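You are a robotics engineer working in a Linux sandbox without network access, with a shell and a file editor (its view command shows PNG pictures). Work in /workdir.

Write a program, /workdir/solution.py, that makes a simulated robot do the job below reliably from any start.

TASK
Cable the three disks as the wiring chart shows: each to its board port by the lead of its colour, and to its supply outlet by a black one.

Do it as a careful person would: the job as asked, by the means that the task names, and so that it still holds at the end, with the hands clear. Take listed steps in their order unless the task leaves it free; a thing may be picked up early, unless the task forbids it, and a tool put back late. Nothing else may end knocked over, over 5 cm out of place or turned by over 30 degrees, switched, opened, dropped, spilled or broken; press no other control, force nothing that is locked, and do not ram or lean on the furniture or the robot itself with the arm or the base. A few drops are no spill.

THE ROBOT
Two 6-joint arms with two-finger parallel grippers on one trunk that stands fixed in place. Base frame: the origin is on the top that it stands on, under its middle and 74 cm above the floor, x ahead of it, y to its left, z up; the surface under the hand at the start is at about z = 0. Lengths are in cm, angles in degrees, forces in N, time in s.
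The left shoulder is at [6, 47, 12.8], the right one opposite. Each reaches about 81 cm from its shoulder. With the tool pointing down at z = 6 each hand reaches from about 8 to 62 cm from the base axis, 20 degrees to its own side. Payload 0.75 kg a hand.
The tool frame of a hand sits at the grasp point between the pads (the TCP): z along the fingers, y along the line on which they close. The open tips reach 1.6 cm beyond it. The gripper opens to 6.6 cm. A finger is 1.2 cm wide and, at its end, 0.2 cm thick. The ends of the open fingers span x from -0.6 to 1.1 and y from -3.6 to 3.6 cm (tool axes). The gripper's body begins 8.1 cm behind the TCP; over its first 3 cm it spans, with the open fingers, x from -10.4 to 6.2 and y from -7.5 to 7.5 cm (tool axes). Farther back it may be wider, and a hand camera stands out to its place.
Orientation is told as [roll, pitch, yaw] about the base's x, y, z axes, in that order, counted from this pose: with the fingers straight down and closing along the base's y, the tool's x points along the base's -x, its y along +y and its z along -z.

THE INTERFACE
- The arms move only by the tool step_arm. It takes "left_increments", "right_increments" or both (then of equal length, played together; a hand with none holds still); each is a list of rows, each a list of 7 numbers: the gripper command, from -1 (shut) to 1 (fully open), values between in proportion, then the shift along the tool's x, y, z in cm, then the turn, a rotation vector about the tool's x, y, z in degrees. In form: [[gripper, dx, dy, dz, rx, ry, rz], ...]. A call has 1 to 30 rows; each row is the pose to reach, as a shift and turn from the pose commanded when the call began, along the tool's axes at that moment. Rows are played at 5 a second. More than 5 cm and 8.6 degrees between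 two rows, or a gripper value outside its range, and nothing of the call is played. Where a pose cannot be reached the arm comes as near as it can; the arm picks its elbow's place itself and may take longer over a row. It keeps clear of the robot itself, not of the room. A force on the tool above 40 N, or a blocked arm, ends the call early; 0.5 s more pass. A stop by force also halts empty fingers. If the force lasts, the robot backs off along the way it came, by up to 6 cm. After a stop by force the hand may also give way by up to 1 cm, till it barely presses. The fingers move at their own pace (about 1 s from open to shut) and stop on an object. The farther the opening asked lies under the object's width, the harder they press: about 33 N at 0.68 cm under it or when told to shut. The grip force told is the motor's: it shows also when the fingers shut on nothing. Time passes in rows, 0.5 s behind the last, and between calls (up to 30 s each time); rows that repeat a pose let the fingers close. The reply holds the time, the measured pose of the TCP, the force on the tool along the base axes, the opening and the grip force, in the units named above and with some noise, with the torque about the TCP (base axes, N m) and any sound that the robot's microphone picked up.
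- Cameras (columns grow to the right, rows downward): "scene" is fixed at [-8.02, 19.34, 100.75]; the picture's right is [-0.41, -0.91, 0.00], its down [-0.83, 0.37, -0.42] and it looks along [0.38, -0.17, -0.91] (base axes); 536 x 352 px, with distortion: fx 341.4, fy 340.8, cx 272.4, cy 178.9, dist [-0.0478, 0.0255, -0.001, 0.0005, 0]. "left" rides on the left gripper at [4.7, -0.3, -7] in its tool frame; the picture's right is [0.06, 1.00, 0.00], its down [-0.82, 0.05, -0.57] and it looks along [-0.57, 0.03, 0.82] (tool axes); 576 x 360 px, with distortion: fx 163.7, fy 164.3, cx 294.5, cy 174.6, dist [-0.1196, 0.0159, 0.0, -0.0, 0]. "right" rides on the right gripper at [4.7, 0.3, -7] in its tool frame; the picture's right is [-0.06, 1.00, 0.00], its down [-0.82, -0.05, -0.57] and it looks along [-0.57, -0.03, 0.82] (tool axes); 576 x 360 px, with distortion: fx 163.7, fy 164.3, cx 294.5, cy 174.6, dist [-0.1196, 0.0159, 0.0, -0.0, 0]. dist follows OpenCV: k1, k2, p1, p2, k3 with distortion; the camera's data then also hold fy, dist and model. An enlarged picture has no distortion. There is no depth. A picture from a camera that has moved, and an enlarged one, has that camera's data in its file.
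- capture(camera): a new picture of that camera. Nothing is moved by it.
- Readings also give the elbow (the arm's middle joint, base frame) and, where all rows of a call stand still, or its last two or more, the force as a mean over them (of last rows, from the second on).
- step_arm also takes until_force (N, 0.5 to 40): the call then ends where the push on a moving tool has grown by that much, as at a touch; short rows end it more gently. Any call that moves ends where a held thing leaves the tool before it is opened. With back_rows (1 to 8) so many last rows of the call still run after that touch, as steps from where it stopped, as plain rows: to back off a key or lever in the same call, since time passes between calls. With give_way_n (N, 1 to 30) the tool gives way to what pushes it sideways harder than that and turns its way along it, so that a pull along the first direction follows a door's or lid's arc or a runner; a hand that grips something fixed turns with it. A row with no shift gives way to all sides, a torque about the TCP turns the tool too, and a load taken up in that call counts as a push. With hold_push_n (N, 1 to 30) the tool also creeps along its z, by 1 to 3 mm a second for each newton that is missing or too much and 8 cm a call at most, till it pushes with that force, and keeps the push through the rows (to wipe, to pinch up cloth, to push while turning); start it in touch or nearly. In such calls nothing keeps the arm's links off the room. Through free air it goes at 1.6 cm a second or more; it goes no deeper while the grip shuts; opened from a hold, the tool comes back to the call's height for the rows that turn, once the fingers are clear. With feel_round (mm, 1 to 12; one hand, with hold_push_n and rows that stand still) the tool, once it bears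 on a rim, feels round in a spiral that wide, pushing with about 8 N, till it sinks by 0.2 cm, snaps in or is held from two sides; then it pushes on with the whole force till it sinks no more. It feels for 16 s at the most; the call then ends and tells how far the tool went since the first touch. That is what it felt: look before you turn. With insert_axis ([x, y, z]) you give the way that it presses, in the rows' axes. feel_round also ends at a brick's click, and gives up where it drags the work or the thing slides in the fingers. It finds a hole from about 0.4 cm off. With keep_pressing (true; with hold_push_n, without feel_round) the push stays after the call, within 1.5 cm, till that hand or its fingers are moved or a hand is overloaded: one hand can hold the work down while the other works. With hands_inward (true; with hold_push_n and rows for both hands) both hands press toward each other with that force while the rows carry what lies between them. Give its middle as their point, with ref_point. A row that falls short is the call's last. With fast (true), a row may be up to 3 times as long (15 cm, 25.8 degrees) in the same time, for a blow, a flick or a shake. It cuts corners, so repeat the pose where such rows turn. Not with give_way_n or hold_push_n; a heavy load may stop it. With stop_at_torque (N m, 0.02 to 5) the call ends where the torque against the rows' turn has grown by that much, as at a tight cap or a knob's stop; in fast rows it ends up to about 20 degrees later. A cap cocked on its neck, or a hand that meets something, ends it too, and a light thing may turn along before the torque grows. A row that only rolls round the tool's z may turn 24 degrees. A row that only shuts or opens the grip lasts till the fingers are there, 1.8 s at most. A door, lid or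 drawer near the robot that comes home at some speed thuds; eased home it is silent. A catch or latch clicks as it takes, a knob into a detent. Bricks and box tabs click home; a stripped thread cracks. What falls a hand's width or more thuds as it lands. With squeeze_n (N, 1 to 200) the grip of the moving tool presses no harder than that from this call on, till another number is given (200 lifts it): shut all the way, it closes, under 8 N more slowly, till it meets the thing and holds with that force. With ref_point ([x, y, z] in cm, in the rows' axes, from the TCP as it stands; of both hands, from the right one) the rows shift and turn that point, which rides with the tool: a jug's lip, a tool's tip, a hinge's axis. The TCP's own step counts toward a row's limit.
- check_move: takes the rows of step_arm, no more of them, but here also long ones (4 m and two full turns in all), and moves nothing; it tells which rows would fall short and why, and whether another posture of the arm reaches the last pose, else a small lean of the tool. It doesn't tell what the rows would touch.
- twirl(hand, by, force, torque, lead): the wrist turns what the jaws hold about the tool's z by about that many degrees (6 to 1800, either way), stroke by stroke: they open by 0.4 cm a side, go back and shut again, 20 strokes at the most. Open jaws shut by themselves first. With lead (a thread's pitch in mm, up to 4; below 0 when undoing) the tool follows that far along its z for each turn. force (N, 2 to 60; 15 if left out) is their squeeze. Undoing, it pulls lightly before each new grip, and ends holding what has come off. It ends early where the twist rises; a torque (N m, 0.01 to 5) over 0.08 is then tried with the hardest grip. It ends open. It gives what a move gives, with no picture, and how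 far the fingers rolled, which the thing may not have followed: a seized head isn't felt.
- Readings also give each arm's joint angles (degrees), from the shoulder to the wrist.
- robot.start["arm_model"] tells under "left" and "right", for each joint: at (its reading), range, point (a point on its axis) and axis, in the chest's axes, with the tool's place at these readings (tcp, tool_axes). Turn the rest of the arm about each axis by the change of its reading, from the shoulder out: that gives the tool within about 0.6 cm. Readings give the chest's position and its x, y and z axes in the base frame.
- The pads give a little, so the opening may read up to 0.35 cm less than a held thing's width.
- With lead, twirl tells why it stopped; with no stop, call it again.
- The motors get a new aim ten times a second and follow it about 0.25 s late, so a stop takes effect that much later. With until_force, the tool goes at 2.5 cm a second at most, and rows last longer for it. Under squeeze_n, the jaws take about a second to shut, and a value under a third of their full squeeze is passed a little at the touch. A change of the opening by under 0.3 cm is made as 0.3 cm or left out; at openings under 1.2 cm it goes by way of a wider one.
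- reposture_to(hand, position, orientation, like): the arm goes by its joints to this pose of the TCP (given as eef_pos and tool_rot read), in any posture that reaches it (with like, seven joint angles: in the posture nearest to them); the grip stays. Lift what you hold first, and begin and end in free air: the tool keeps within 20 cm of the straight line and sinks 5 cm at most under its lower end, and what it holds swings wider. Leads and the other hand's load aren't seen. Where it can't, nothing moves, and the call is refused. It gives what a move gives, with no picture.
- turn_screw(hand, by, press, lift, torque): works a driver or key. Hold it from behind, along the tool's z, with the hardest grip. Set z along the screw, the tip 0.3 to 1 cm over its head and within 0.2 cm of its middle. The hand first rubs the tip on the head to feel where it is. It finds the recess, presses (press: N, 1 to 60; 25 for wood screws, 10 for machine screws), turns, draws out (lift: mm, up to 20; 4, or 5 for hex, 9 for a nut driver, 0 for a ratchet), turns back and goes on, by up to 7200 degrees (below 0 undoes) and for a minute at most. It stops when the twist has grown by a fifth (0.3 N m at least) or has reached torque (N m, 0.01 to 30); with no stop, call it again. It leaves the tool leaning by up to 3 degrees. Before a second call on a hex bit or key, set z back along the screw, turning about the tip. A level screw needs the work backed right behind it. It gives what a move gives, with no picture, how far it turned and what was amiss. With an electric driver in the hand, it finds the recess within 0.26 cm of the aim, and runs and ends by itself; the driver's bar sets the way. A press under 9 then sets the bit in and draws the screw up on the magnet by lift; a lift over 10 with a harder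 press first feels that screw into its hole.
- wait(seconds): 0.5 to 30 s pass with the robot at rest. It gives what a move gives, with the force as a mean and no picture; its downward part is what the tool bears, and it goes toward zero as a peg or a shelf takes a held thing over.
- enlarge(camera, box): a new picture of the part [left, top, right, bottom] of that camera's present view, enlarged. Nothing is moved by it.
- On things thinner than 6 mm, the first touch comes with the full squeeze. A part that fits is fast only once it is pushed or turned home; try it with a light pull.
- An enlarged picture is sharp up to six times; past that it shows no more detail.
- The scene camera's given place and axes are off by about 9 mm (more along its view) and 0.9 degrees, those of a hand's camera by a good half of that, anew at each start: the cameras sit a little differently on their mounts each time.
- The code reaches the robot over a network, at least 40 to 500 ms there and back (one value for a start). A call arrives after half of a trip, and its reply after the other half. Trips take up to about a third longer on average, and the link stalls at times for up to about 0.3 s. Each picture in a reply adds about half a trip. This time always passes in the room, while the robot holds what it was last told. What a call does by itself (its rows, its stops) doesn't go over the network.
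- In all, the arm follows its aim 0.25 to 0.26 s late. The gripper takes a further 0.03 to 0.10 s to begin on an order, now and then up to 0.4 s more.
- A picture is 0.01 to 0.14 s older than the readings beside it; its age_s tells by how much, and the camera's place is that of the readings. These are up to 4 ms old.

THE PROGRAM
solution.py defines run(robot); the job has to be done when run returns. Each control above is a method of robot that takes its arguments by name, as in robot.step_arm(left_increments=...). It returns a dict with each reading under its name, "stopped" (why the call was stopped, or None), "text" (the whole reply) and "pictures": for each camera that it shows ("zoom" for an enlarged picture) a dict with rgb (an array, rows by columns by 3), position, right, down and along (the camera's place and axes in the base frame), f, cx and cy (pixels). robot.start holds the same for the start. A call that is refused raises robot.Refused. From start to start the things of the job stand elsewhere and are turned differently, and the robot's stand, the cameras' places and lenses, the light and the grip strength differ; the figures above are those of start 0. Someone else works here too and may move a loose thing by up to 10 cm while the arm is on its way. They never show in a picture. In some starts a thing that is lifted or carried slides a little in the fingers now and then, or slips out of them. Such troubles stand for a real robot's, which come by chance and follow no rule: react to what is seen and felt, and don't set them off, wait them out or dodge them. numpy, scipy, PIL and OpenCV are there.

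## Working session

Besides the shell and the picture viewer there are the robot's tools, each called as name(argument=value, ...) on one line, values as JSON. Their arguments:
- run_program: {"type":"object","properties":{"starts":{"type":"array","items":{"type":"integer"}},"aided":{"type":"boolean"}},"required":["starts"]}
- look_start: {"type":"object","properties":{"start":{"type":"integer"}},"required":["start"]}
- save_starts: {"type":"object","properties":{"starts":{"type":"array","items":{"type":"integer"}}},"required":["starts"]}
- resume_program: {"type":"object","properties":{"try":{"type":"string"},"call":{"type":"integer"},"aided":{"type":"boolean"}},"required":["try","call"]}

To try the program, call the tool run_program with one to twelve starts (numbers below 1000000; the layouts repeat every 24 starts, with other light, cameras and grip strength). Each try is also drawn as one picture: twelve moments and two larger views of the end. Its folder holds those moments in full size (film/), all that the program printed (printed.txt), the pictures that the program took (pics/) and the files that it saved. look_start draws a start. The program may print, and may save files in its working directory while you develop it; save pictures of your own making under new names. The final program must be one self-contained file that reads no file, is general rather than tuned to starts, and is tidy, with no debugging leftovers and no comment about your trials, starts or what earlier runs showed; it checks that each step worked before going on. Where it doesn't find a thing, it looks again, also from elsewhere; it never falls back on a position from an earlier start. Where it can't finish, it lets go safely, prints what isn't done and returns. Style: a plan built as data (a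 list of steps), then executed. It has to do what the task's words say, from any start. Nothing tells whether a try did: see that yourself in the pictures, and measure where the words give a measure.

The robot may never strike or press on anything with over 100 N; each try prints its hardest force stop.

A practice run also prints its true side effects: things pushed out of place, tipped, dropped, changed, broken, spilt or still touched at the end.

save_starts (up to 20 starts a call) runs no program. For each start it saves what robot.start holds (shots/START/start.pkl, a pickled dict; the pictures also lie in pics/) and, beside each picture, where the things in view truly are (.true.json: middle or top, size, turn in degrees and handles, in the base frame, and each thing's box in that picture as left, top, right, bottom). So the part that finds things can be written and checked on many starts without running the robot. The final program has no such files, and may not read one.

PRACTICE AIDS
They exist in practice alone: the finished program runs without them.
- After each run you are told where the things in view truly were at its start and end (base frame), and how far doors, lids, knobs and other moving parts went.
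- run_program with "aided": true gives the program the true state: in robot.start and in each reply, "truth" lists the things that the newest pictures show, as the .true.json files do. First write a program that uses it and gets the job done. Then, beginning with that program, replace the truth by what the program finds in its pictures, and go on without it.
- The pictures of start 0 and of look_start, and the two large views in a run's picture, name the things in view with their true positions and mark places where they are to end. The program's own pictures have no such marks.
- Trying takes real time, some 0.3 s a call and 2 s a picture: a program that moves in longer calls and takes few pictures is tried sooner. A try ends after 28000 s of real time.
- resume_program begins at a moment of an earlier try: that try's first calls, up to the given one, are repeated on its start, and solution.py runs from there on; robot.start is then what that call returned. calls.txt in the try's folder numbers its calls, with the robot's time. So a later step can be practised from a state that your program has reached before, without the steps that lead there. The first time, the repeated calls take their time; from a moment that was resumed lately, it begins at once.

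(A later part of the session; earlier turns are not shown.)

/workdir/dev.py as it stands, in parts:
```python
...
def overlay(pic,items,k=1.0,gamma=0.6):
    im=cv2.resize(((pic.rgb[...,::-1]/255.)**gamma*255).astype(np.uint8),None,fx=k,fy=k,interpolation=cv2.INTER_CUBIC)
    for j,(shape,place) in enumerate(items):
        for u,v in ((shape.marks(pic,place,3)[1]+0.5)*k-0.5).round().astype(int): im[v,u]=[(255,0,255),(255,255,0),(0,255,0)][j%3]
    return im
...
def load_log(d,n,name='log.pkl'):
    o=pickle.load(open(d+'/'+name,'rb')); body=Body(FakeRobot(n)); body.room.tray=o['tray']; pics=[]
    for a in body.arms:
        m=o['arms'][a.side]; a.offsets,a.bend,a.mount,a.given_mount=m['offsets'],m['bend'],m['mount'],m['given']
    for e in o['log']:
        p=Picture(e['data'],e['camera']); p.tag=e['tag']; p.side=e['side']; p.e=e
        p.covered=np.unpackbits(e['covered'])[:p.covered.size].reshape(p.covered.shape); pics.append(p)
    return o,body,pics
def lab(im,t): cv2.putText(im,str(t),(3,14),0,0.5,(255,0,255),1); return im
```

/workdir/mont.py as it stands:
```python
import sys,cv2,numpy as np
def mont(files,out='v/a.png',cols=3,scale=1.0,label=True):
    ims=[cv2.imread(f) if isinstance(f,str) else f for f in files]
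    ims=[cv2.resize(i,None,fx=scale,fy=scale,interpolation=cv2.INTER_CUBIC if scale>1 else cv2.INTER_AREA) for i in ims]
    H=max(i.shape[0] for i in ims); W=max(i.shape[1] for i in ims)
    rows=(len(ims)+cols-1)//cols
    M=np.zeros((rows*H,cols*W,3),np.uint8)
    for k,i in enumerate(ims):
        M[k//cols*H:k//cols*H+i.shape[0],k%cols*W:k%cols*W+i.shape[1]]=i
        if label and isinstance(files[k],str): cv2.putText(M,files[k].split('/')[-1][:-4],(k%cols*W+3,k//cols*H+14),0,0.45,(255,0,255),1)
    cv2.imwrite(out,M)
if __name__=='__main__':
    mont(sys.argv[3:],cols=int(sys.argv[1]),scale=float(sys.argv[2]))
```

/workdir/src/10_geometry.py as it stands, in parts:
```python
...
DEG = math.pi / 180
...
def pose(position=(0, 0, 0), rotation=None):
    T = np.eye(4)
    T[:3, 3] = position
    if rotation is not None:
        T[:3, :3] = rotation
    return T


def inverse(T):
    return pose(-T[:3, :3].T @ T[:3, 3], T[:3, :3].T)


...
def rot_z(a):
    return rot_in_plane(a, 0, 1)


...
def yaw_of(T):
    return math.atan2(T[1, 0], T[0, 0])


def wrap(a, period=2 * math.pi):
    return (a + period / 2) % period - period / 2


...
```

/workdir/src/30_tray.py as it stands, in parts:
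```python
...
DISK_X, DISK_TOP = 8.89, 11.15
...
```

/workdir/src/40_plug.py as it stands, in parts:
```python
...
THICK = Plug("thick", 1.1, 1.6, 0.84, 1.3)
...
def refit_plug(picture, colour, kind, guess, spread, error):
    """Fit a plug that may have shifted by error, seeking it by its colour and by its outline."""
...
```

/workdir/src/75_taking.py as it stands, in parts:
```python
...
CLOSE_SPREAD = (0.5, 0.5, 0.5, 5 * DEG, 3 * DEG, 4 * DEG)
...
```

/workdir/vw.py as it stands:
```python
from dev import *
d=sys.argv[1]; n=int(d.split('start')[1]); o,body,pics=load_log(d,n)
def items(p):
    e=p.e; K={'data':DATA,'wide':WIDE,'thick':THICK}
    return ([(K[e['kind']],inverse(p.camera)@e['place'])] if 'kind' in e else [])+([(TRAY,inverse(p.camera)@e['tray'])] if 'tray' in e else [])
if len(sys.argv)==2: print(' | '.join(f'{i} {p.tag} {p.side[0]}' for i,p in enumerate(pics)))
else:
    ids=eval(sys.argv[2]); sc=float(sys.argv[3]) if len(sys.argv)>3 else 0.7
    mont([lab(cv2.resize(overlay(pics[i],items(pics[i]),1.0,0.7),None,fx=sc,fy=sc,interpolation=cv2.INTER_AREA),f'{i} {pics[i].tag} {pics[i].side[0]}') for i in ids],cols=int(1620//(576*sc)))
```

View /workdir/v/a.png

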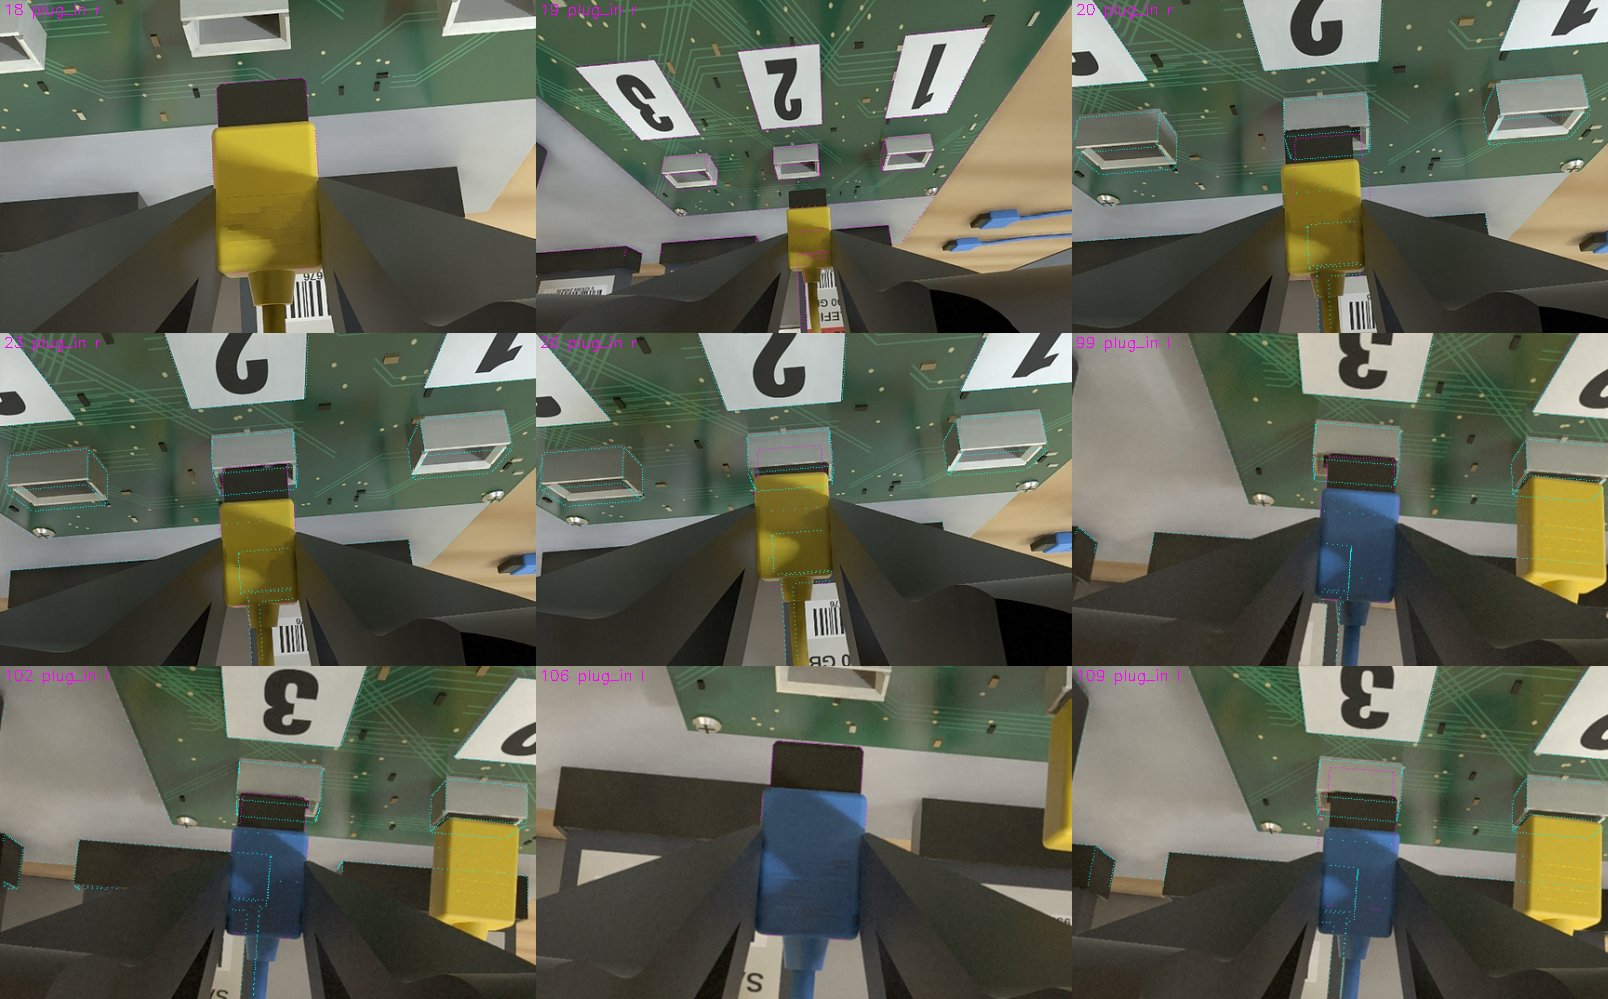

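```bash
cd /workdir && python3 vw.py runs/024_start5 "[35,42,43,44,45,46,47,49,52,79,80,81]" 0.7; grep -A9 "PASS_OVER right supply outlet 2 4[28]" runs/024_start5/printed.txt; echo; head -c 6500 runs/024_start0/printed.txt | grep -v "close in\|   err\|  pull"
```

```text
   PASS_OVER right supply outlet 2 42
   hold 0.13 0.66 [ 0.44 -0.31 -0.27  3.21 -2.15  3.51]
   close in 0.59 [ 1.19  0.14 -0.27 -0.36 -0.09  2.3 ]
   close in 0.67 [-0.28 -0.    0.1  -0.37 -8.48  1.71]
   close in 0.71 [-0.12  0.03  0.39  0.77  9.74 -1.16]
   close in 0.7 [-0.02 -0.    0.   -0.03  0.18 -0.45]
   at grasp [ 0.51  0.   -0.02 -0.22  0.68 -0.07]
the black lead from the power socket of disk 2 to supply outlet 2: the right hand has missed the plug
   hold 0.13 0.67 [-0.08  0.    0.06  0.14  0.5  -0.51]
   PASS_OVER right supply outlet 2 48
   hold 0.13 0.63 [-0.81  0.   -0.12  1.04 -0.19 -0.71]
   close in 0.73 [-0.89  0.21  1.01  0.2   1.08 -0.17]
   close in 0.76 [-0.04 -0.01  0.03  0.11  1.23  0.47]
   close in 0.7 [-0.24 -0.01 -0.1   0.08  0.51 -0.  ]
   close in 0.62 [ 0.02  0.01  0.11 -0.18  0.23  0.08]
   at grasp [ 0.05  0.    0.07  0.25 -0.08  0.38]
the black lead from the power socket of disk 2 to supply outlet 2: the right hand has missed the plug
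   hold 0.13 0.66 [-0.09  0.01  0.37  0.05 -1.33  2.17]
   PASS_OVER right supply outlet 2 54

   {1: ('red', 1, 1), 2: ('yellow', 2, 2), 3: ('blue', 3, 3)} [ 50.26 -15.42   0.13] [34.27 -5.07  0.03] 0.38
   [('redd', 0.62, [11.0, 6.0]), ('redd', 0.82, [16.0, 8.0]), ('yeld', 0.83, [32.0, 18.0]), ('yeld', 0.79, [27.0, 20.0]), ('blud', 0.79, [43.0, 21.0]), ('blud', 0.8, [39.0, 22.0]), ('blaw', 0.88, [12.0, -17.0]), ('blat', 0.82, [17.0, -17.0]), ('blaw', 0.86, [30.0, -31.0]), ('blat', 0.83, [34.0, -29.0]), ('blaw', 0.85, [41.0, -26.0]), ('blat', 0.78, [46.0, -27.0])]
   PICK left board port 2 7
   at grasp [-0.02 -0.13 -0.04  0.33 -0.08 -0.05]
   hold 1.48 1.0 [ 0.02 -0.11  0.01  0.79  1.28  0.18]
   TAKE right the data socket of disk 2 10
   meeting [17.27 -6.   17.  ] -90.0 [ 71.77   1.71  84.19 104.62  19.29  76.99]
   hanging 0.58 [ 1.67 -0.26 -1.59] [ 0.09  0.09 -0.99] -5.57
   at grasp [ 0.11  0.08  0.02 -0.37  0.4  -0.06]
   hold 1.48 1.0 [ 0.06  0.12 -0.01 -0.19  1.94  0.13]
   PLUG_IN right the data socket of disk 2 15
   hold 1.48 0.98 [ 0.   -0.   -0.01  0.37 -0.14  0.35]
   socket 0.88 [-0.01 -0.05 -0.1   0.06  0.02 -0.04]
   push 4 [-0.02  0.04 -0.68 -0.51  0.06 -0.05] [3.7 4.8 7.7]
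   push 10 [-0.02  0.05 -0.63 -0.66 -0.04  0.08] [ 6.1 10.7 11.5]
   push 20 [-0.01  0.05 -0.31 -0.78  0.08 -0.1 ] [ 5.2  6.1 20.3]
   push 31 [ 0.    0.03 -0.04 -0.64  0.28 -0.05] [12.1 16.1 28.1]
   push 2 [-0.03  0.04 -0.1  -0.76  0.48  0.01] [ 4.3  2.8 -5.4]
   stands out 1.0 0.78 [ 0.   -0.01 -0.09 -0.75 -0.18  0.  ]
   PLUG_IN left board port 2 18
   hold 1.48 0.9 [ 0.05  0.03 -0.02 -1.07 -0.41 -0.24]
   socket 0.65 [-0.1   0.16 -0.06  0.37  0.3   0.24]
   push 4 [-0.01  0.03 -0.62  0.04 -0.11  0.07] [-0.3 -4.1  6.8]
   push 10 [-0.04  0.04 -0.46  0.12 -0.02 -0.05] [ 2.3 -5.3 12.5]
   push 20 [-0.    0.04 -0.    0.08  0.29 -0.01] [ 0.8  0.9 18.9]
   push 31 [-0.01  0.03  0.02  0.15  0.28 -0.03] [ 1.5 -9.1 30.4]
   push 2 [ 0.02  0.04 -0.04  0.15  0.28 -0.04] [ 1.8 -4.6 -4. ]
   stands out 1.0 0.59 [-0.   -0.    0.06 -0.12  0.21 -0.  ]
   PICK right the power socket of disk 2 22
   at grasp [-0.11 -0.2  -0.18  0.13  0.16 -0.17]
   hold 2.39 0.87 [ 0.03 -0.11  0.03  0.01  2.08 -0.14]
   CLAMP left supply outlet 2 25
   meeting [13.27  6.   11.  ] 90.0 [ 78.16  -0.29  98.01 142.56  19.99  37.44]
   hanging 0.48 [ 3.14 -0.95  0.55] [ 0.25  0.02 -0.97] 19.68
   at grasp [-0.04  0.23 -0.09  0.02 -0.11  0.35]
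   hold 0.05 0.94 [ 0.01  0.   -0.1   2.04 -6.07 -1.91]
   PLUG_IN right the power socket of disk 2 30
   hold 2.39 0.79 [-0.17  0.02  0.07 -0.35 -6.89  0.39]
   socket 0.87 [-0.   -0.07 -0.09  0.1   0.03 -0.03]
   push 4 [-0.13  0.27 -0.74 -0.06 -0.35 -0.68] [ 0.9  7.6 10.6]
   push 10 [-0.13  0.26 -0.73 -0.36 -0.34 -0.46] [-0.2  3.2 14.4]
   push 20 [-0.15  0.22 -0.64 -0.82 -0.43 -0.1 ] [ 1.9  8.  30.8]
   push 31 [-0.13  0.21 -0.6  -1.05 -0.33  0.18] [-1.7 -1.9 31.3]
   push 2 [-0.14  0.2  -0.65 -0.8  -0.22 -0.3 ] [-3.7 -4.8 -0.8]
   stands out 0.58 0.76 [-0.    0.11 -0.58  1.52  0.7   0.06]
   hold 2.39 0.88 [ 0.06  0.03 -0.05 -0.38  0.82  0.34]
   socket 0.88 [-0.02 -0.09 -0.08  0.05 -0.11 -0.13]
   push 4 [ 0.03  0.07 -0.65  0.02 -0.62 -0.43] [-4.6 -6.8  6.8]
   push 10 [ 0.03  0.07 -0.58 -0.19 -0.51 -0.25] [ 0.1 -0.9 13.3]
   push 20 [ 0.06  0.09 -0.06 -0.38 -0.17 -0.6 ] [-0.4 -4.8 17.8]
   push 31 [ 0.06  0.1  -0.05 -0.46 -0.27 -0.38] [ 8.6  9.6 29.5]
   push 2 [ 0.06  0.09 -0.09 -0.45 -0.17 -0.36] [-1.3 -4.8 -1.3]
   stands out 1.0 0.8 [-0.   -0.01 -0.08 -0.38  0.08 -0.  ]
   PASS_OVER right supply outlet 2 36
   hold 0.05 0.38 [ 0.13  0.51 -0.27  0.84  0.01 -2.54]
the black lead from the power socket of disk 2 to supply outlet 2: the plug isn't where the left hand should have it
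   hold 0.05 0.42 [ 0.12  0.52 -0.27  0.9   0.04 -3.62]
   PASS_OVER right supply outlet 2 38
   hold 0.05 0.58 [-0.02 -0.03 -0.29 -7.4   0.28  0.02]
   at grasp [ 0.05  0.05 -0.01  0.04  0.12 -0.05]
the black lead from the power socket of disk 2 to supply outlet 2: the right hand has missed the plug
   hold 0.05 0.65 [-0.11 -0.    0.43  0.12 -0.74 -2.63]
   PASS_OVER right supply outlet 2 44
   hold 0.05 0.56 [ 0.51  0.05 -0.74  0.6   0.94  0.15]
   at grasp [ 0.12  0.07  0.06  0.05 -0.09  0.24]
the black lead from the power socket of disk 2 to supply outlet 2: the arm stopped: stopped in row 4 (left hand): the force on the tool passed its limit at 40 N (the readings are from after the stop) (hand on the other arm); the commanded pose is now the measured one
   hold 1.43 0.27 [-0.05  0.22 -0.51 -1.76 -0.42  0.16]
check_hold: the plug isn't where the right hand should have it
   hold 1.43 0.35 [-0.36  0.37  1.05 -1.56 -0.46 -0.06]
check_hold: the plug isn't where the right hand should have it
   UNPLUG right the power socket of disk 2 51
   at grasp [ 0.18  0.04  0.01  0.1   0.16 -0.15]
```

View /workdir/v/a.png

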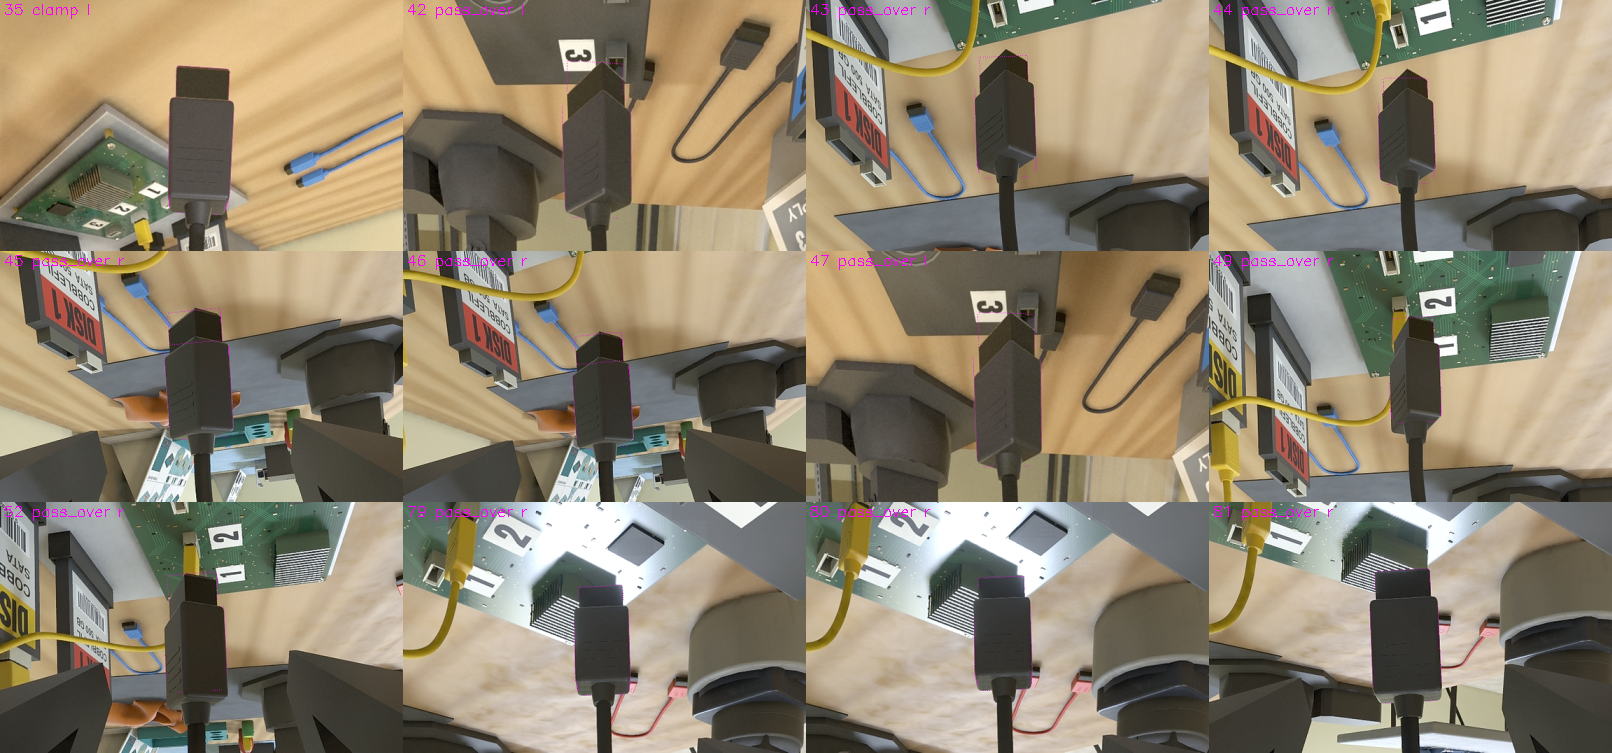

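```bash
cd /workdir && cat > t10.py <<'E'
from dev import *
for n,ids in ((5,[35,41,42,43,47,48,49,53,54,55,59,60,61,65,66,67,71,72,73,77,78,79]),(0,[29,36,37,38,39,43,44,45])):
    o,body,pics=load_log(f'runs/024_start{n}',n); tray=body.room.tray; ims=[]
    for i in ids:
        p=pics[i]; e=p.e
        if 'kind' not in e or e['kind']!='thick': continue
        fits=[]
        for tw in range(-75,91,15):
            g=e['place']@pose(rotation=rot_z(tw*DEG))
            pl,sh=refit_plug(p,'black',THICK,g,CLOSE_SPREAD[:5]+(10*DEG,),0.6); fits.append((sh,tw,pl))
        sh,tw,pl=max(fits,key=lambda f:f[0]); loc=inverse(tray)@pl; h=inverse(tray)@e['hand']
        seat_=np.array([DISK_X,-1.4]); d=loc[:2,3]-seat_; al=math.atan2(d[1],d[0])
        w=math.atan2(loc[1,1],loc[0,1]); hy=math.atan2(h[1,1],h[0,1])
        print(n,i,p.side,'share %.2f'%sh,'second %.2f'%max(f[0] for f in fits if abs(wrap(yaw_of(f[2])-yaw_of(pl),math.pi))>25*DEG),'pos',loc[:3,3],'z',loc[:3,2],'width az %.0f'%(w/DEG%180),'hand y %.0f'%(hy/DEG%180),'relaxed %.0f'%((2*al/DEG-90)%180))
        ims.append(lab(cv2.resize(overlay(p,[(THICK,inverse(p.camera)@pl)],1.0,0.7),None,fx=.55,fy=.55,interpolation=cv2.INTER_AREA),f'{n} {i}'))
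    mont(ims,out=f'v/b{n}.png',cols=5)
E
OMP_NUM_THREADS=1 python3 t10.py; grep -v "close in\|   err\|  pull\| push " runs/024_start0/printed.txt | sed -n 48,100p
```

```text
5 35 left share 0.97 second 0.59 pos [-19.9   27.68   9.91] z [ 0.1   0.18 -0.98] width az 54 hand y 54 relaxed 179
5 42 left share 0.98 second 0.78 pos [-2.14 -1.63 17.42] z [-0.05 -0.02 -1.  ] width az 43 hand y 175 relaxed 92
5 43 right share 0.84 second 0.67 pos [-2.29 -1.4  17.48] z [-0.05  0.03 -1.  ] width az 43 hand y 171 relaxed 90
5 47 left share 0.98 second 0.71 pos [-2.17 -1.65 17.41] z [-0.05 -0.03 -1.  ] width az 46 hand y 175 relaxed 93
5 48 left share 0.82 second 0.67 pos [-1.96 -7.12 14.13] z [-0.01 -0.04 -1.  ] width az 64 hand y 178 relaxed 146
5 49 right share 0.97 second 0.89 pos [-2.14 -6.7  14.01] z [-0.03 -0.   -1.  ] width az 62 hand y 176 relaxed 141
5 53 left share 0.81 second 0.69 pos [-1.98 -7.12 14.14] z [-0.01 -0.06 -1.  ] width az 63 hand y 178 relaxed 145
5 54 left share 0.84 second 0.66 pos [-5.91 -1.32 11.25] z [ 0.03  0.02 -1.  ] width az 61 hand y 20 relaxed 89
5 55 right share 1.00 second 0.75 pos [-6.14 -1.05 11.19] z [ 0.01  0.05 -1.  ] width az 59 hand y 13 relaxed 87
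5 59 left share 0.87 second 0.62 pos [-5.89 -1.35 11.2 ] z [ 0.01  0.06 -1.  ] width az 61 hand y 20 relaxed 90
5 60 left share 0.80 second 0.70 pos [-1.34 -6.73 11.03] z [ 0.05 -0.03 -1.  ] width az 65 hand y 43 relaxed 145
5 61 right share 0.92 second 0.67 pos [-1.61 -6.6  11.02] z [ 0.05 -0.   -1.  ] width az 66 hand y 36 relaxed 143
5 65 left share 0.89 second 0.61 pos [-1.37 -6.7  11.05] z [ 0.07 -0.05 -1.  ] width az 65 hand y 43 relaxed 145
5 66 left share 1.00 second 0.69 pos [-1.62 -7.67 12.91] z [-0.   -0.02 -1.  ] width az 69 hand y 21 relaxed 152
5 67 right share 0.86 second 0.78 pos [-1.91 -7.38 12.96] z [-0.02 -0.   -1.  ] width az 68 hand y 17 relaxed 148
5 71 left share 0.98 second 0.68 pos [-1.62 -7.63 12.91] z [-0.   -0.02 -1.  ] width az 69 hand y 21 relaxed 151
5 72 left share 0.76 second 0.67 pos [-5.38 -2.06 10.49] z [ 0.04  0.   -1.  ] width az 61 hand y 39 relaxed 95
5 73 right share 0.92 second 0.64 pos [-5.67 -1.85 10.51] z [ 0.02  0.05 -1.  ] width az 59 hand y 34 relaxed 94
5 77 left share 0.83 second 0.67 pos [-5.52 -1.92 10.68] z [ 0.14 -0.07 -0.99] width az 61 hand y 39 relaxed 94
5 78 left share 0.90 second 0.61 pos [-1.32 -1.63 10.02] z [ 0.03  0.09 -1.  ] width az 37 hand y 41 relaxed 93
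5 79 right share 0.99 second 0.81 pos [-1.58 -1.43 10.06] z [ 0.01  0.1  -0.99] width az 36 hand y 37 relaxed 90
0 29 left share 0.93 second 0.63 pos [-17.65  10.52  10.18] z [ 0.22  0.03 -0.97] width az 21 hand y 19 relaxed 42
0 36 left share 0.65 second 0.58 pos [-1.52 -0.95 15.17] z [ 0.11  0.09 -0.99] width az 142 hand y 37 relaxed 85
0 37 left share 0.70 second 0.53 pos [-1.49 -0.99 15.17] z [ 0.13  0.06 -0.99] width az 141 hand y 37 relaxed 85
0 38 left share 0.81 second 0.70 pos [-1.79 -6.44 14.83] z [ 0.14  0.02 -0.99] width az 163 hand y 34 relaxed 141
0 39 right share 0.95 second 0.72 pos [-1.79 -6.34 14.86] z [ 0.09  0.11 -0.99] width az 164 hand y 40 relaxed 140
0 43 left share 0.85 second 0.73 pos [-1.74 -6.51 14.77] z [ 0.15  0.01 -0.99] width az 163 hand y 34 relaxed 141
0 44 left share 0.89 second 0.60 pos [-2.18 -6.5  15.26] z [-0.02 -0.   -1.  ] width az 161 hand y 11 relaxed 140
0 45 right share 0.98 second 0.66 pos [-2.11 -6.39 15.1 ] z [-0.01  0.01 -1.  ] width az 160 hand y 19 relaxed 139
check_hold: the plug isn't where the right hand should have it
   hold 1.43 0.35 [-0.36  0.37  1.05 -1.56 -0.46 -0.06]
check_hold: the plug isn't where the right hand should have it
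   UNPLUG right the power socket of disk 2 51
   at grasp [ 0.18  0.04  0.01  0.1   0.16 -0.15]
   hold 2.39 0.8 [-0.    0.03 -0.03  0.36 -1.6   0.19]
   CLAMP left supply outlet 2 54
   meeting [13.27 12.   11.  ] 90.0 [ 80.18  12.38  83.71 151.32  20.37  29.11]
   hanging 0.51 [2.37 3.67 0.02] [ 0.09  0.22 -0.97] 24.54
   at grasp [-0.07  0.13 -0.06 -0.05 -0.08 -0.24]
   hold 0.0 0.56 [-0.16  0.12  0.17  0.27  9.34  0.08]
   PLUG_IN right the power socket of disk 2 62
   hold 2.39 0.76 [ 0.01  0.   -0.   -0.06  0.12  0.25]
   socket 0.86 [-0.02 -0.1  -0.08  0.07 -0.12 -0.11]
   stands out 0.32 0.62 [-0.   -0.01 -0.24 -0.76 -0.29 -0.01]
   hold 2.39 0.79 [ 0.13  0.02 -0.11 -0.26 -9.18 -0.44]
   socket 0.79 [-0.   -0.11 -0.08  0.12  0.13 -0.01]
   stands out 0.28 0.73 [ 0.    0.02 -0.05 -0.16  0.02  0.03]
   hold 2.39 0.43 [-0.3  -0.11 -0.16  0.62 -0.85  0.46]
   socket 0.82 [-0.04 -0.12 -0.07  0.11 -0.05 -0.02]
   stands out 0.22 0.24 [-0.    0.   -0.19 -0.05  0.06  0.01]
the black lead from the power socket of disk 2 to supply outlet 2: the plug doesn't go into the power socket of disk 2
   hold 2.39 0.45 [-0.16  0.24  0.07  0.75 -0.85 -0.94]
   hold 0.0 0.21 [ 0.32 -0.79  0.68 -2.89 -0.2   0.07]
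check_hold: the plug isn't where the left hand should have it
   hold 0.0 0.22 [ 0.09 -0.71 -0.52  3.03  0.05  0.04]
check_hold: the plug isn't where the left hand should have it
   CLAMP left supply outlet 2 74
   meeting [13.27 -8.   11.  ] 110.0 [ 62.42 -14.63 122.73 129.59  61.41  53.74]
   hanging 0.09 [ 6.44 -3.73  4.82] [ 0.03 -0.36 -0.93] -3.64
   hanging 0.03 [6.74 0.54 4.95] [-0.04 -0.61 -0.79] -22.32
   hanging 0.07 [ 4.52 -5.29  4.75] [-0.42 -0.11 -0.9 ] 1.65
   hanging 0.11 [ 4.17 -3.49  3.02] [ 0.05 -0.41 -0.91] -6.09
   hanging 0.02 [ 3.97 -6.77  4.46] [-0.42 -0.5  -0.76] 3.27
   hanging 0.09 [ 3.93 -6.79  4.59] [ 0.12 -0.58 -0.81] -22.67
   hanging 0.0 [2.68 4.98 1.92] [-0.23  0.14 -0.96] 21.02
the black lead from the power socket of disk 2 to supply outlet 2: the hanging plug is nowhere to be seen
   hold 2.39 0.39 [ -0.44  -0.09  -0.12  -0.99 -13.48  -0.13]
check_hold: the plug isn't where the right hand should have it
   hold 2.39 0.36 [-0.06 -0.03  0.   -0.81  0.14  0.12]
check_hold: the plug isn't where the right hand should have it
   PICK right the power socket of disk 2 84
the black lead from the power socket of disk 2 to supply outlet 2: the arm stopped: stopped in row 16 (right hand): the force on the tool passed its limit at 40 N (the readings are from after the stop); the commanded pose is now the measured one
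   PICK right the power socket of disk 2 87
   at grasp [-0.08  0.18 -0.01 -0.14  0.33 -0.04]
   hold 2.39 0.92 [ 0.35  0.2  -0.03 -0.31 11.26 -0.1 ]
   CLAMP left supply outlet 2 91
   meeting [13.27 -8.   17.  ] 50.0 [ 98.34 -14.3   81.73 127.49 -62.59  50.42]
   hanging 0.06 [ 5.11 -5.76 -4.24] [-0.1   0.43 -0.9 ] -23.24
   hanging 0.06 [ 3.51 -3.66 -4.05] [-0.49  0.23 -0.84] -21.33
   hanging 0.12 [ 4.89  2.2  -3.05] [-0.75 -0.03 -0.66] -11.5
   hanging 0.06 [ 5.47 -2.03 -5.28] [-0.42  0.44 -0.79] -18.25
   hanging 0.11 [ 5.08  3.   -2.82] [-0.56  0.24 -0.79] -18.94
```

```bash
cd /workdir && python3 vw.py runs/024_start0 "[49,50,53,61,62,64,67,70,72,73,75,78,82,84,85,86,90,91,92,96]" 0.56; ls runs/024_start0/film; grep -n "stopped\|stop" runs/024_start0/calls.txt | head; head -5 runs/024_start0/calls.txt | cut -c1-200
```

```text
00_0s.png
01_40s.png
02_64s.png
03_111s.png
04_169s.png
05_243s.png
06_305s.png
07_433s.png
08_608s.png
09_795s.png
10_885s.png
11_1014s.png
1 0.9 s reposture_to
2 1.9 s reposture_to
3 5.5 s step_arm
4 9.7 s step_arm
5 10.0 s enlarge
```

View /workdir/v/a.png

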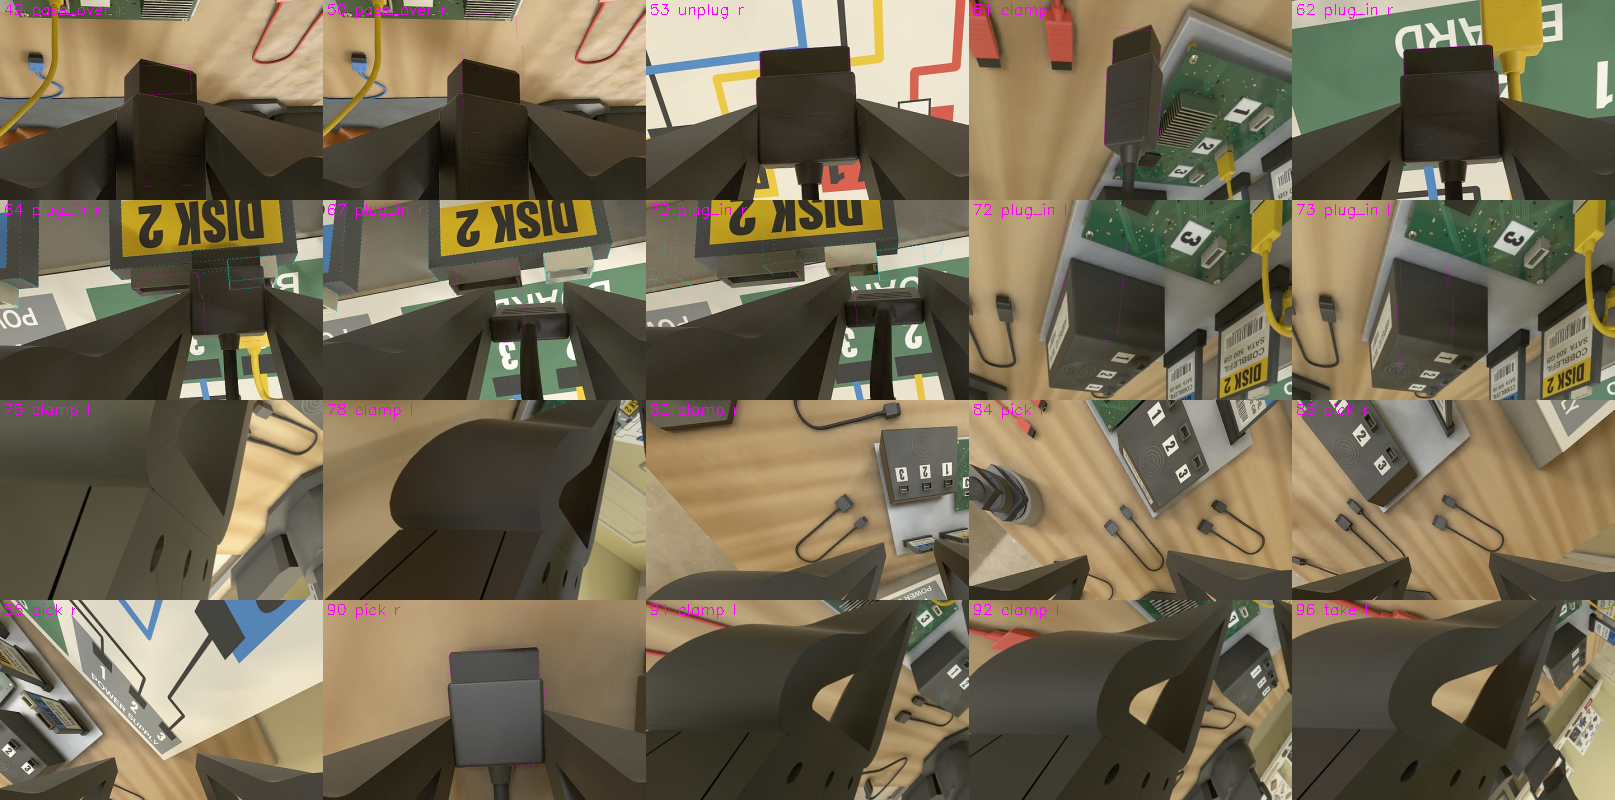

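View /workdir/runs/024_start0/film.png

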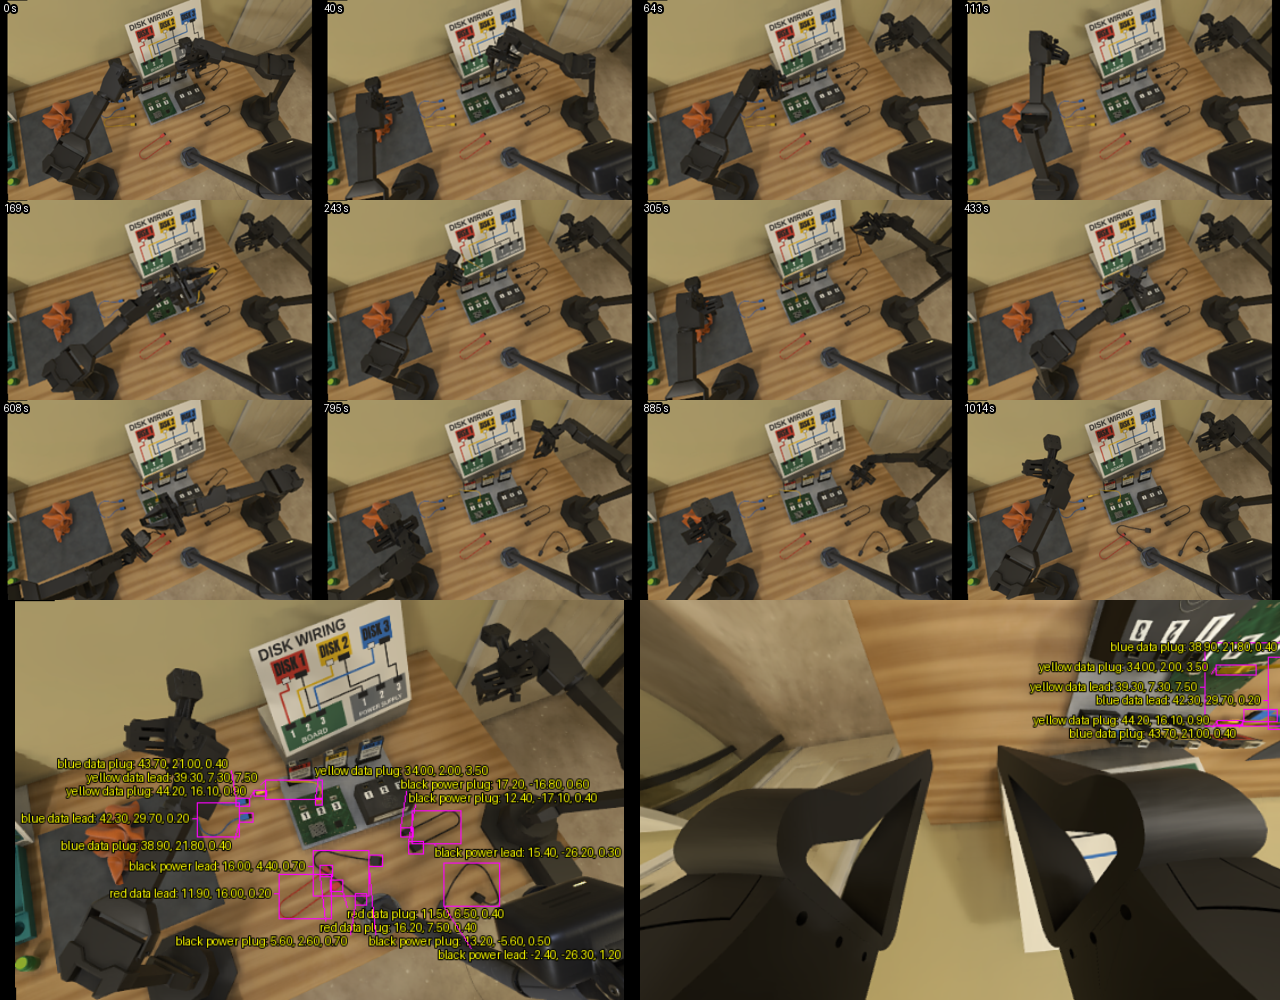

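```bash
cd /workdir && cat > t11.py <<'E'
from dev import *
o,body,pics=load_log('runs/024_start0',0)
for i in list(range(44,97)):
    e=pics[i].e
    if i in (46,47,52,53,56,57,58,59,60,63,65,66,68,69,76,77,79,88,89,93,94): continue
    print(i,e['side'][0],e['tag'],e['joints']/DEG,e['hand'][:3,3])
E
python3 t11.py; sed -n '/PLUG_IN right the power socket of disk 2 62/,/CLAMP left supply outlet 2 74/p' runs/024_start0/printed.txt | head -40; sed -n 1,400p runs/024_start0/calls.txt | awk '$2>455 && $2<520' | tr '\n' ';'
```

```text
44 l pass_over [ 59.6  25.7  73.5  42.6  26.7 -40.5] [ 32.47 -11.85  22.51]
45 r pass_over [ 23.2   3.   98.8  54.9  78.5 -98.7] [ 34.4  -17.23  23.23]
48 r pass_over [ 31.5   5.7 104.7  58.5  64.1 -98.9] [ 32.88 -12.1   18.53]
49 r pass_over [ 36.3   5.7 108.7  62.1  56.9 -97.5] [30.84 -9.74 16.89]
50 r pass_over [ 36.3   5.7 108.7  62.1  56.9 -97.5] [30.84 -9.74 16.89]
51 r unplug [ 68.8  16.7  87.1 -48.   64.4  84.2] [35.75 -5.48 19.25]
54 l clamp [ 61.1 -41.  128.7  22.4  55.2 -32. ] [13.46 21.15 25.32]
55 l clamp [109.5 -31.8 124.1 -33.4  68.1  69.8] [ 7.33 19.25 24.77]
61 l clamp [ 87.8 -31.6 144.6 -53.2  24.4  57.6] [14.05 15.56 18.2 ]
62 r plug_in [ 61.2  23.6  79.7 -45.6  59.5  79.4] [42.24 -5.16 17.18]
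64 r plug_in [ 62.9  25.5  83.2 -49.1  56.8  85.9] [41.16 -4.31 14.05]
67 r plug_in [ 59.7  24.6  80.1 -36.6  57.6  77.1] [41.41 -4.97 14.38]
70 r plug_in [ 61.3  25.9  79.9 -40.2  57.   80.1] [41.11 -3.89 13.9 ]
71 r plug_in [ 61.1  22.3  80.3 -39.3  57.4  79.1] [40.9  -4.38 16.91]
72 l plug_in [ 71.8 -21.2 136.7 -75.3   1.8  75.2] [19.09  9.36 21.16]
73 l plug_in [ 71.8 -21.2 136.7 -75.3   1.8  75.2] [19.09  9.36 21.16]
74 l clamp [ 83.5  12.3 110.7 -62.5  54.3  28.3] [25.32  5.77 12.58]
75 l clamp [ 70.7  18.   84.1 -25.9  66.4 -45.6] [29.91  4.24 15.85]
78 l clamp [ 93.4  33.  106.1 -77.   76.5  83.9] [22.22  4.75  6.5 ]
80 r clamp [ 63.7 -25.  136.4 111.8 104.8  52.7] [ -2.99 -22.89  39.52]
81 r clamp [ 47.9 -32.8 116.1  19.7  88.4  53.7] [ 15.25 -27.06  25.73]
82 r clamp [23.6  0.9 80.  22.5 97.5 32. ] [ 35.95 -25.6   28.44]
83 r clamp [ 32.7  36.3  16.4  25.1 105.1 122.6] [ 45.95 -10.96  34.14]
84 r pick [  76.   -27.8  105.7   -2.1   89.2 -161. ] [ 13.48 -22.74  28.92]
85 r pick [ 16.5 -26.2 104.8  10.8  90.7 140.2] [ 29.34 -36.5   28.75]
86 r pick [ 11.2  23.8  45.2  11.8 101.3 137.1] [ 53.26 -33.23  28.95]
87 r pick [ 10.   -3.2 124.7  26.8  65.4  59.5] [ 32.1  -33.95   8.87]
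90 r pick [ 15.6   4.3 132.2  29.2  49.9  61.1] [ 30.4  -32.15   1.66]
91 l clamp [ 67.7  20.2  82.5 -25.3  65.1 -48.9] [32.33  4.29 14.89]
92 l clamp [ 74.2  13.8 100.6 -42.6  52.4 -13.9] [29.26  5.35 13.05]
95 r clamp [ 98.1 -14.4  81.6 129.5 -63.9  47.7] [14.08 -6.63 48.9 ]
96 l take [ 83.1  -1.1 124.7 -63.2  53.6  28.4] [24.85 12.78 14.45]
   PLUG_IN right the power socket of disk 2 62
   hold 2.39 0.76 [ 0.01  0.   -0.   -0.06  0.12  0.25]
   socket 0.86 [-0.02 -0.1  -0.08  0.07 -0.12 -0.11]
   err [-1.26  1.61 -2.95 -2.26 -1.25  0.12]
   err [-2.79 -1.18 -0.41  0.89 -1.66  0.9 ]
   err [-0.27 -2.3  -1.36 -0.13 -0.81 -0.15]
   err [ 1.91 -1.03 -1.77 -0.09 -0.23 -0.02]
   err [ 1.26  0.99 -3.58 -1.77 -0.74  0.5 ]
   push 4 [ 0.9   2.16 -0.7  -2.14 -0.6   0.35] [-2.1 -4.9  2.5]
   push 10 [ 1.12  2.02  0.09 -1.38  0.28  0.67] [-3.1 -8.9  0.3]
   push 20 [ 1.43  2.36  1.79 -0.78  1.78  0.63] [-3.6 -9.1  1. ]
   push 31 [1.63 2.3  3.13 0.4  2.64 0.86] [-3.6 -7.5  1.3]
   push 2 [ 0.99  2.37  0.02 -1.94 -0.2   0.35] [ 7.8 17.  -0.9]
   stands out 0.32 0.62 [-0.   -0.01 -0.24 -0.76 -0.29 -0.01]
   pull 2 [ 1.19  1.95 -3.12 -4.25 -0.75  0.36] [ 7.  15.  -1.7]
   hold 2.39 0.79 [ 0.13  0.02 -0.11 -0.26 -9.18 -0.44]
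   socket 0.79 [-0.   -0.11 -0.08  0.12  0.13 -0.01]
   err [-1.05  0.28 -1.69  7.7  -6.65 -1.69]
   err [-0.67  0.23 -0.13  4.22  0.36 -3.01]
   err [ 0.74 -0.13  0.08 -1.85  3.55 -2.91]
   err [ 2.04 -1.33 -0.1  -2.69  3.63  0.97]
   err [ 1.81  0.54 -4.03 -3.9  -1.21  0.93]
   push 4 [ 1.17  1.93 -1.64 -5.57 -2.16  1.02] [1.2 2.5 6.4]
   push 10 [ 1.38  1.72 -0.59 -4.29 -1.14  1.43] [-1.8 -4.7  0.6]
   push 20 [ 1.16  1.95 -0.14 -4.36 -1.13  1.35] [-0.1 -6.3  6. ]
   push 31 [ 1.12  1.87  0.51 -2.86 -0.81  1.46] [ -5.4 -12.6   9.7]
   push 2 [ 1.28  1.81 -0.31 -4.52 -1.13  1.32] [ 5.   9.2 -3.2]
   stands out 0.28 0.73 [ 0.    0.02 -0.05 -0.16  0.02  0.03]
   pull 2 [ 1.5   1.6  -3.25 -6.98 -1.73  0.9 ] [ 4.6  7.9 -2.8]
   hold 2.39 0.43 [-0.3  -0.11 -0.16  0.62 -0.85  0.46]
   socket 0.82 [-0.04 -0.12 -0.07  0.11 -0.05 -0.02]
   err [-1.63  1.36 -1.84  4.17 -4.77 -0.74]
   err [-1.16  0.28  1.11  3.33  0.8  -2.52]
   err [ 0.3  -1.29  0.76 -1.42  3.29 -1.65]
   err [ 1.85 -1.97 -3.31 -4.67  1.02  1.34]
   err [ 1.72  0.72 -5.86 -3.46 -4.62  1.34]
   push 4 [ 1.02  2.78 -1.14 -4.8  -5.02  1.16] [2.7 2.8 5.5]
   push 10 [ 1.28  2.53 -0.02 -3.23 -3.99  1.43] [-2.6 -6.8  1.1]
   push 20 [ 1.44  2.69  0.53 -2.94 -3.49  1.49] [-12.2 -18.6   7.5]
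   push 31 [ 1.44  2.69  0.56 -2.32 -3.49  1.42] [-13.1 -20.4  14.4]
188 455.5 s wait;189 455.8 s enlarge;190 458.4 s step_arm;191 458.7 s enlarge;192 460.7 s wait;193 461.0 s enlarge;194 463.0 s step_arm;195 464.8 s step_arm;196 466.6 s step_arm;197 468.7 s step_arm;198 470.5 s wait;199 470.8 s enlarge;200 472.9 s step_arm;201 475.1 s step_arm;202 481.9 s step_arm;203 483.4 s step_arm;204 487.7 s step_arm;205 488.0 s enlarge;206 494.6 s step_arm;207 494.8 s enlarge;208 496.8 s wait;209 497.1 s enlarge;210 499.1 s wait;211 499.6 s enlarge;212 502.8 s step_arm;213 503.1 s enlarge;214 505.1 s step_arm;215 506.9 s step_arm;216 513.1 s step_arm;217 514.7 s step_arm;218 516.5 s wait;219 516.7 s enlarge;220 517.4 s enlarge;221 519.5 s step_arm;
```

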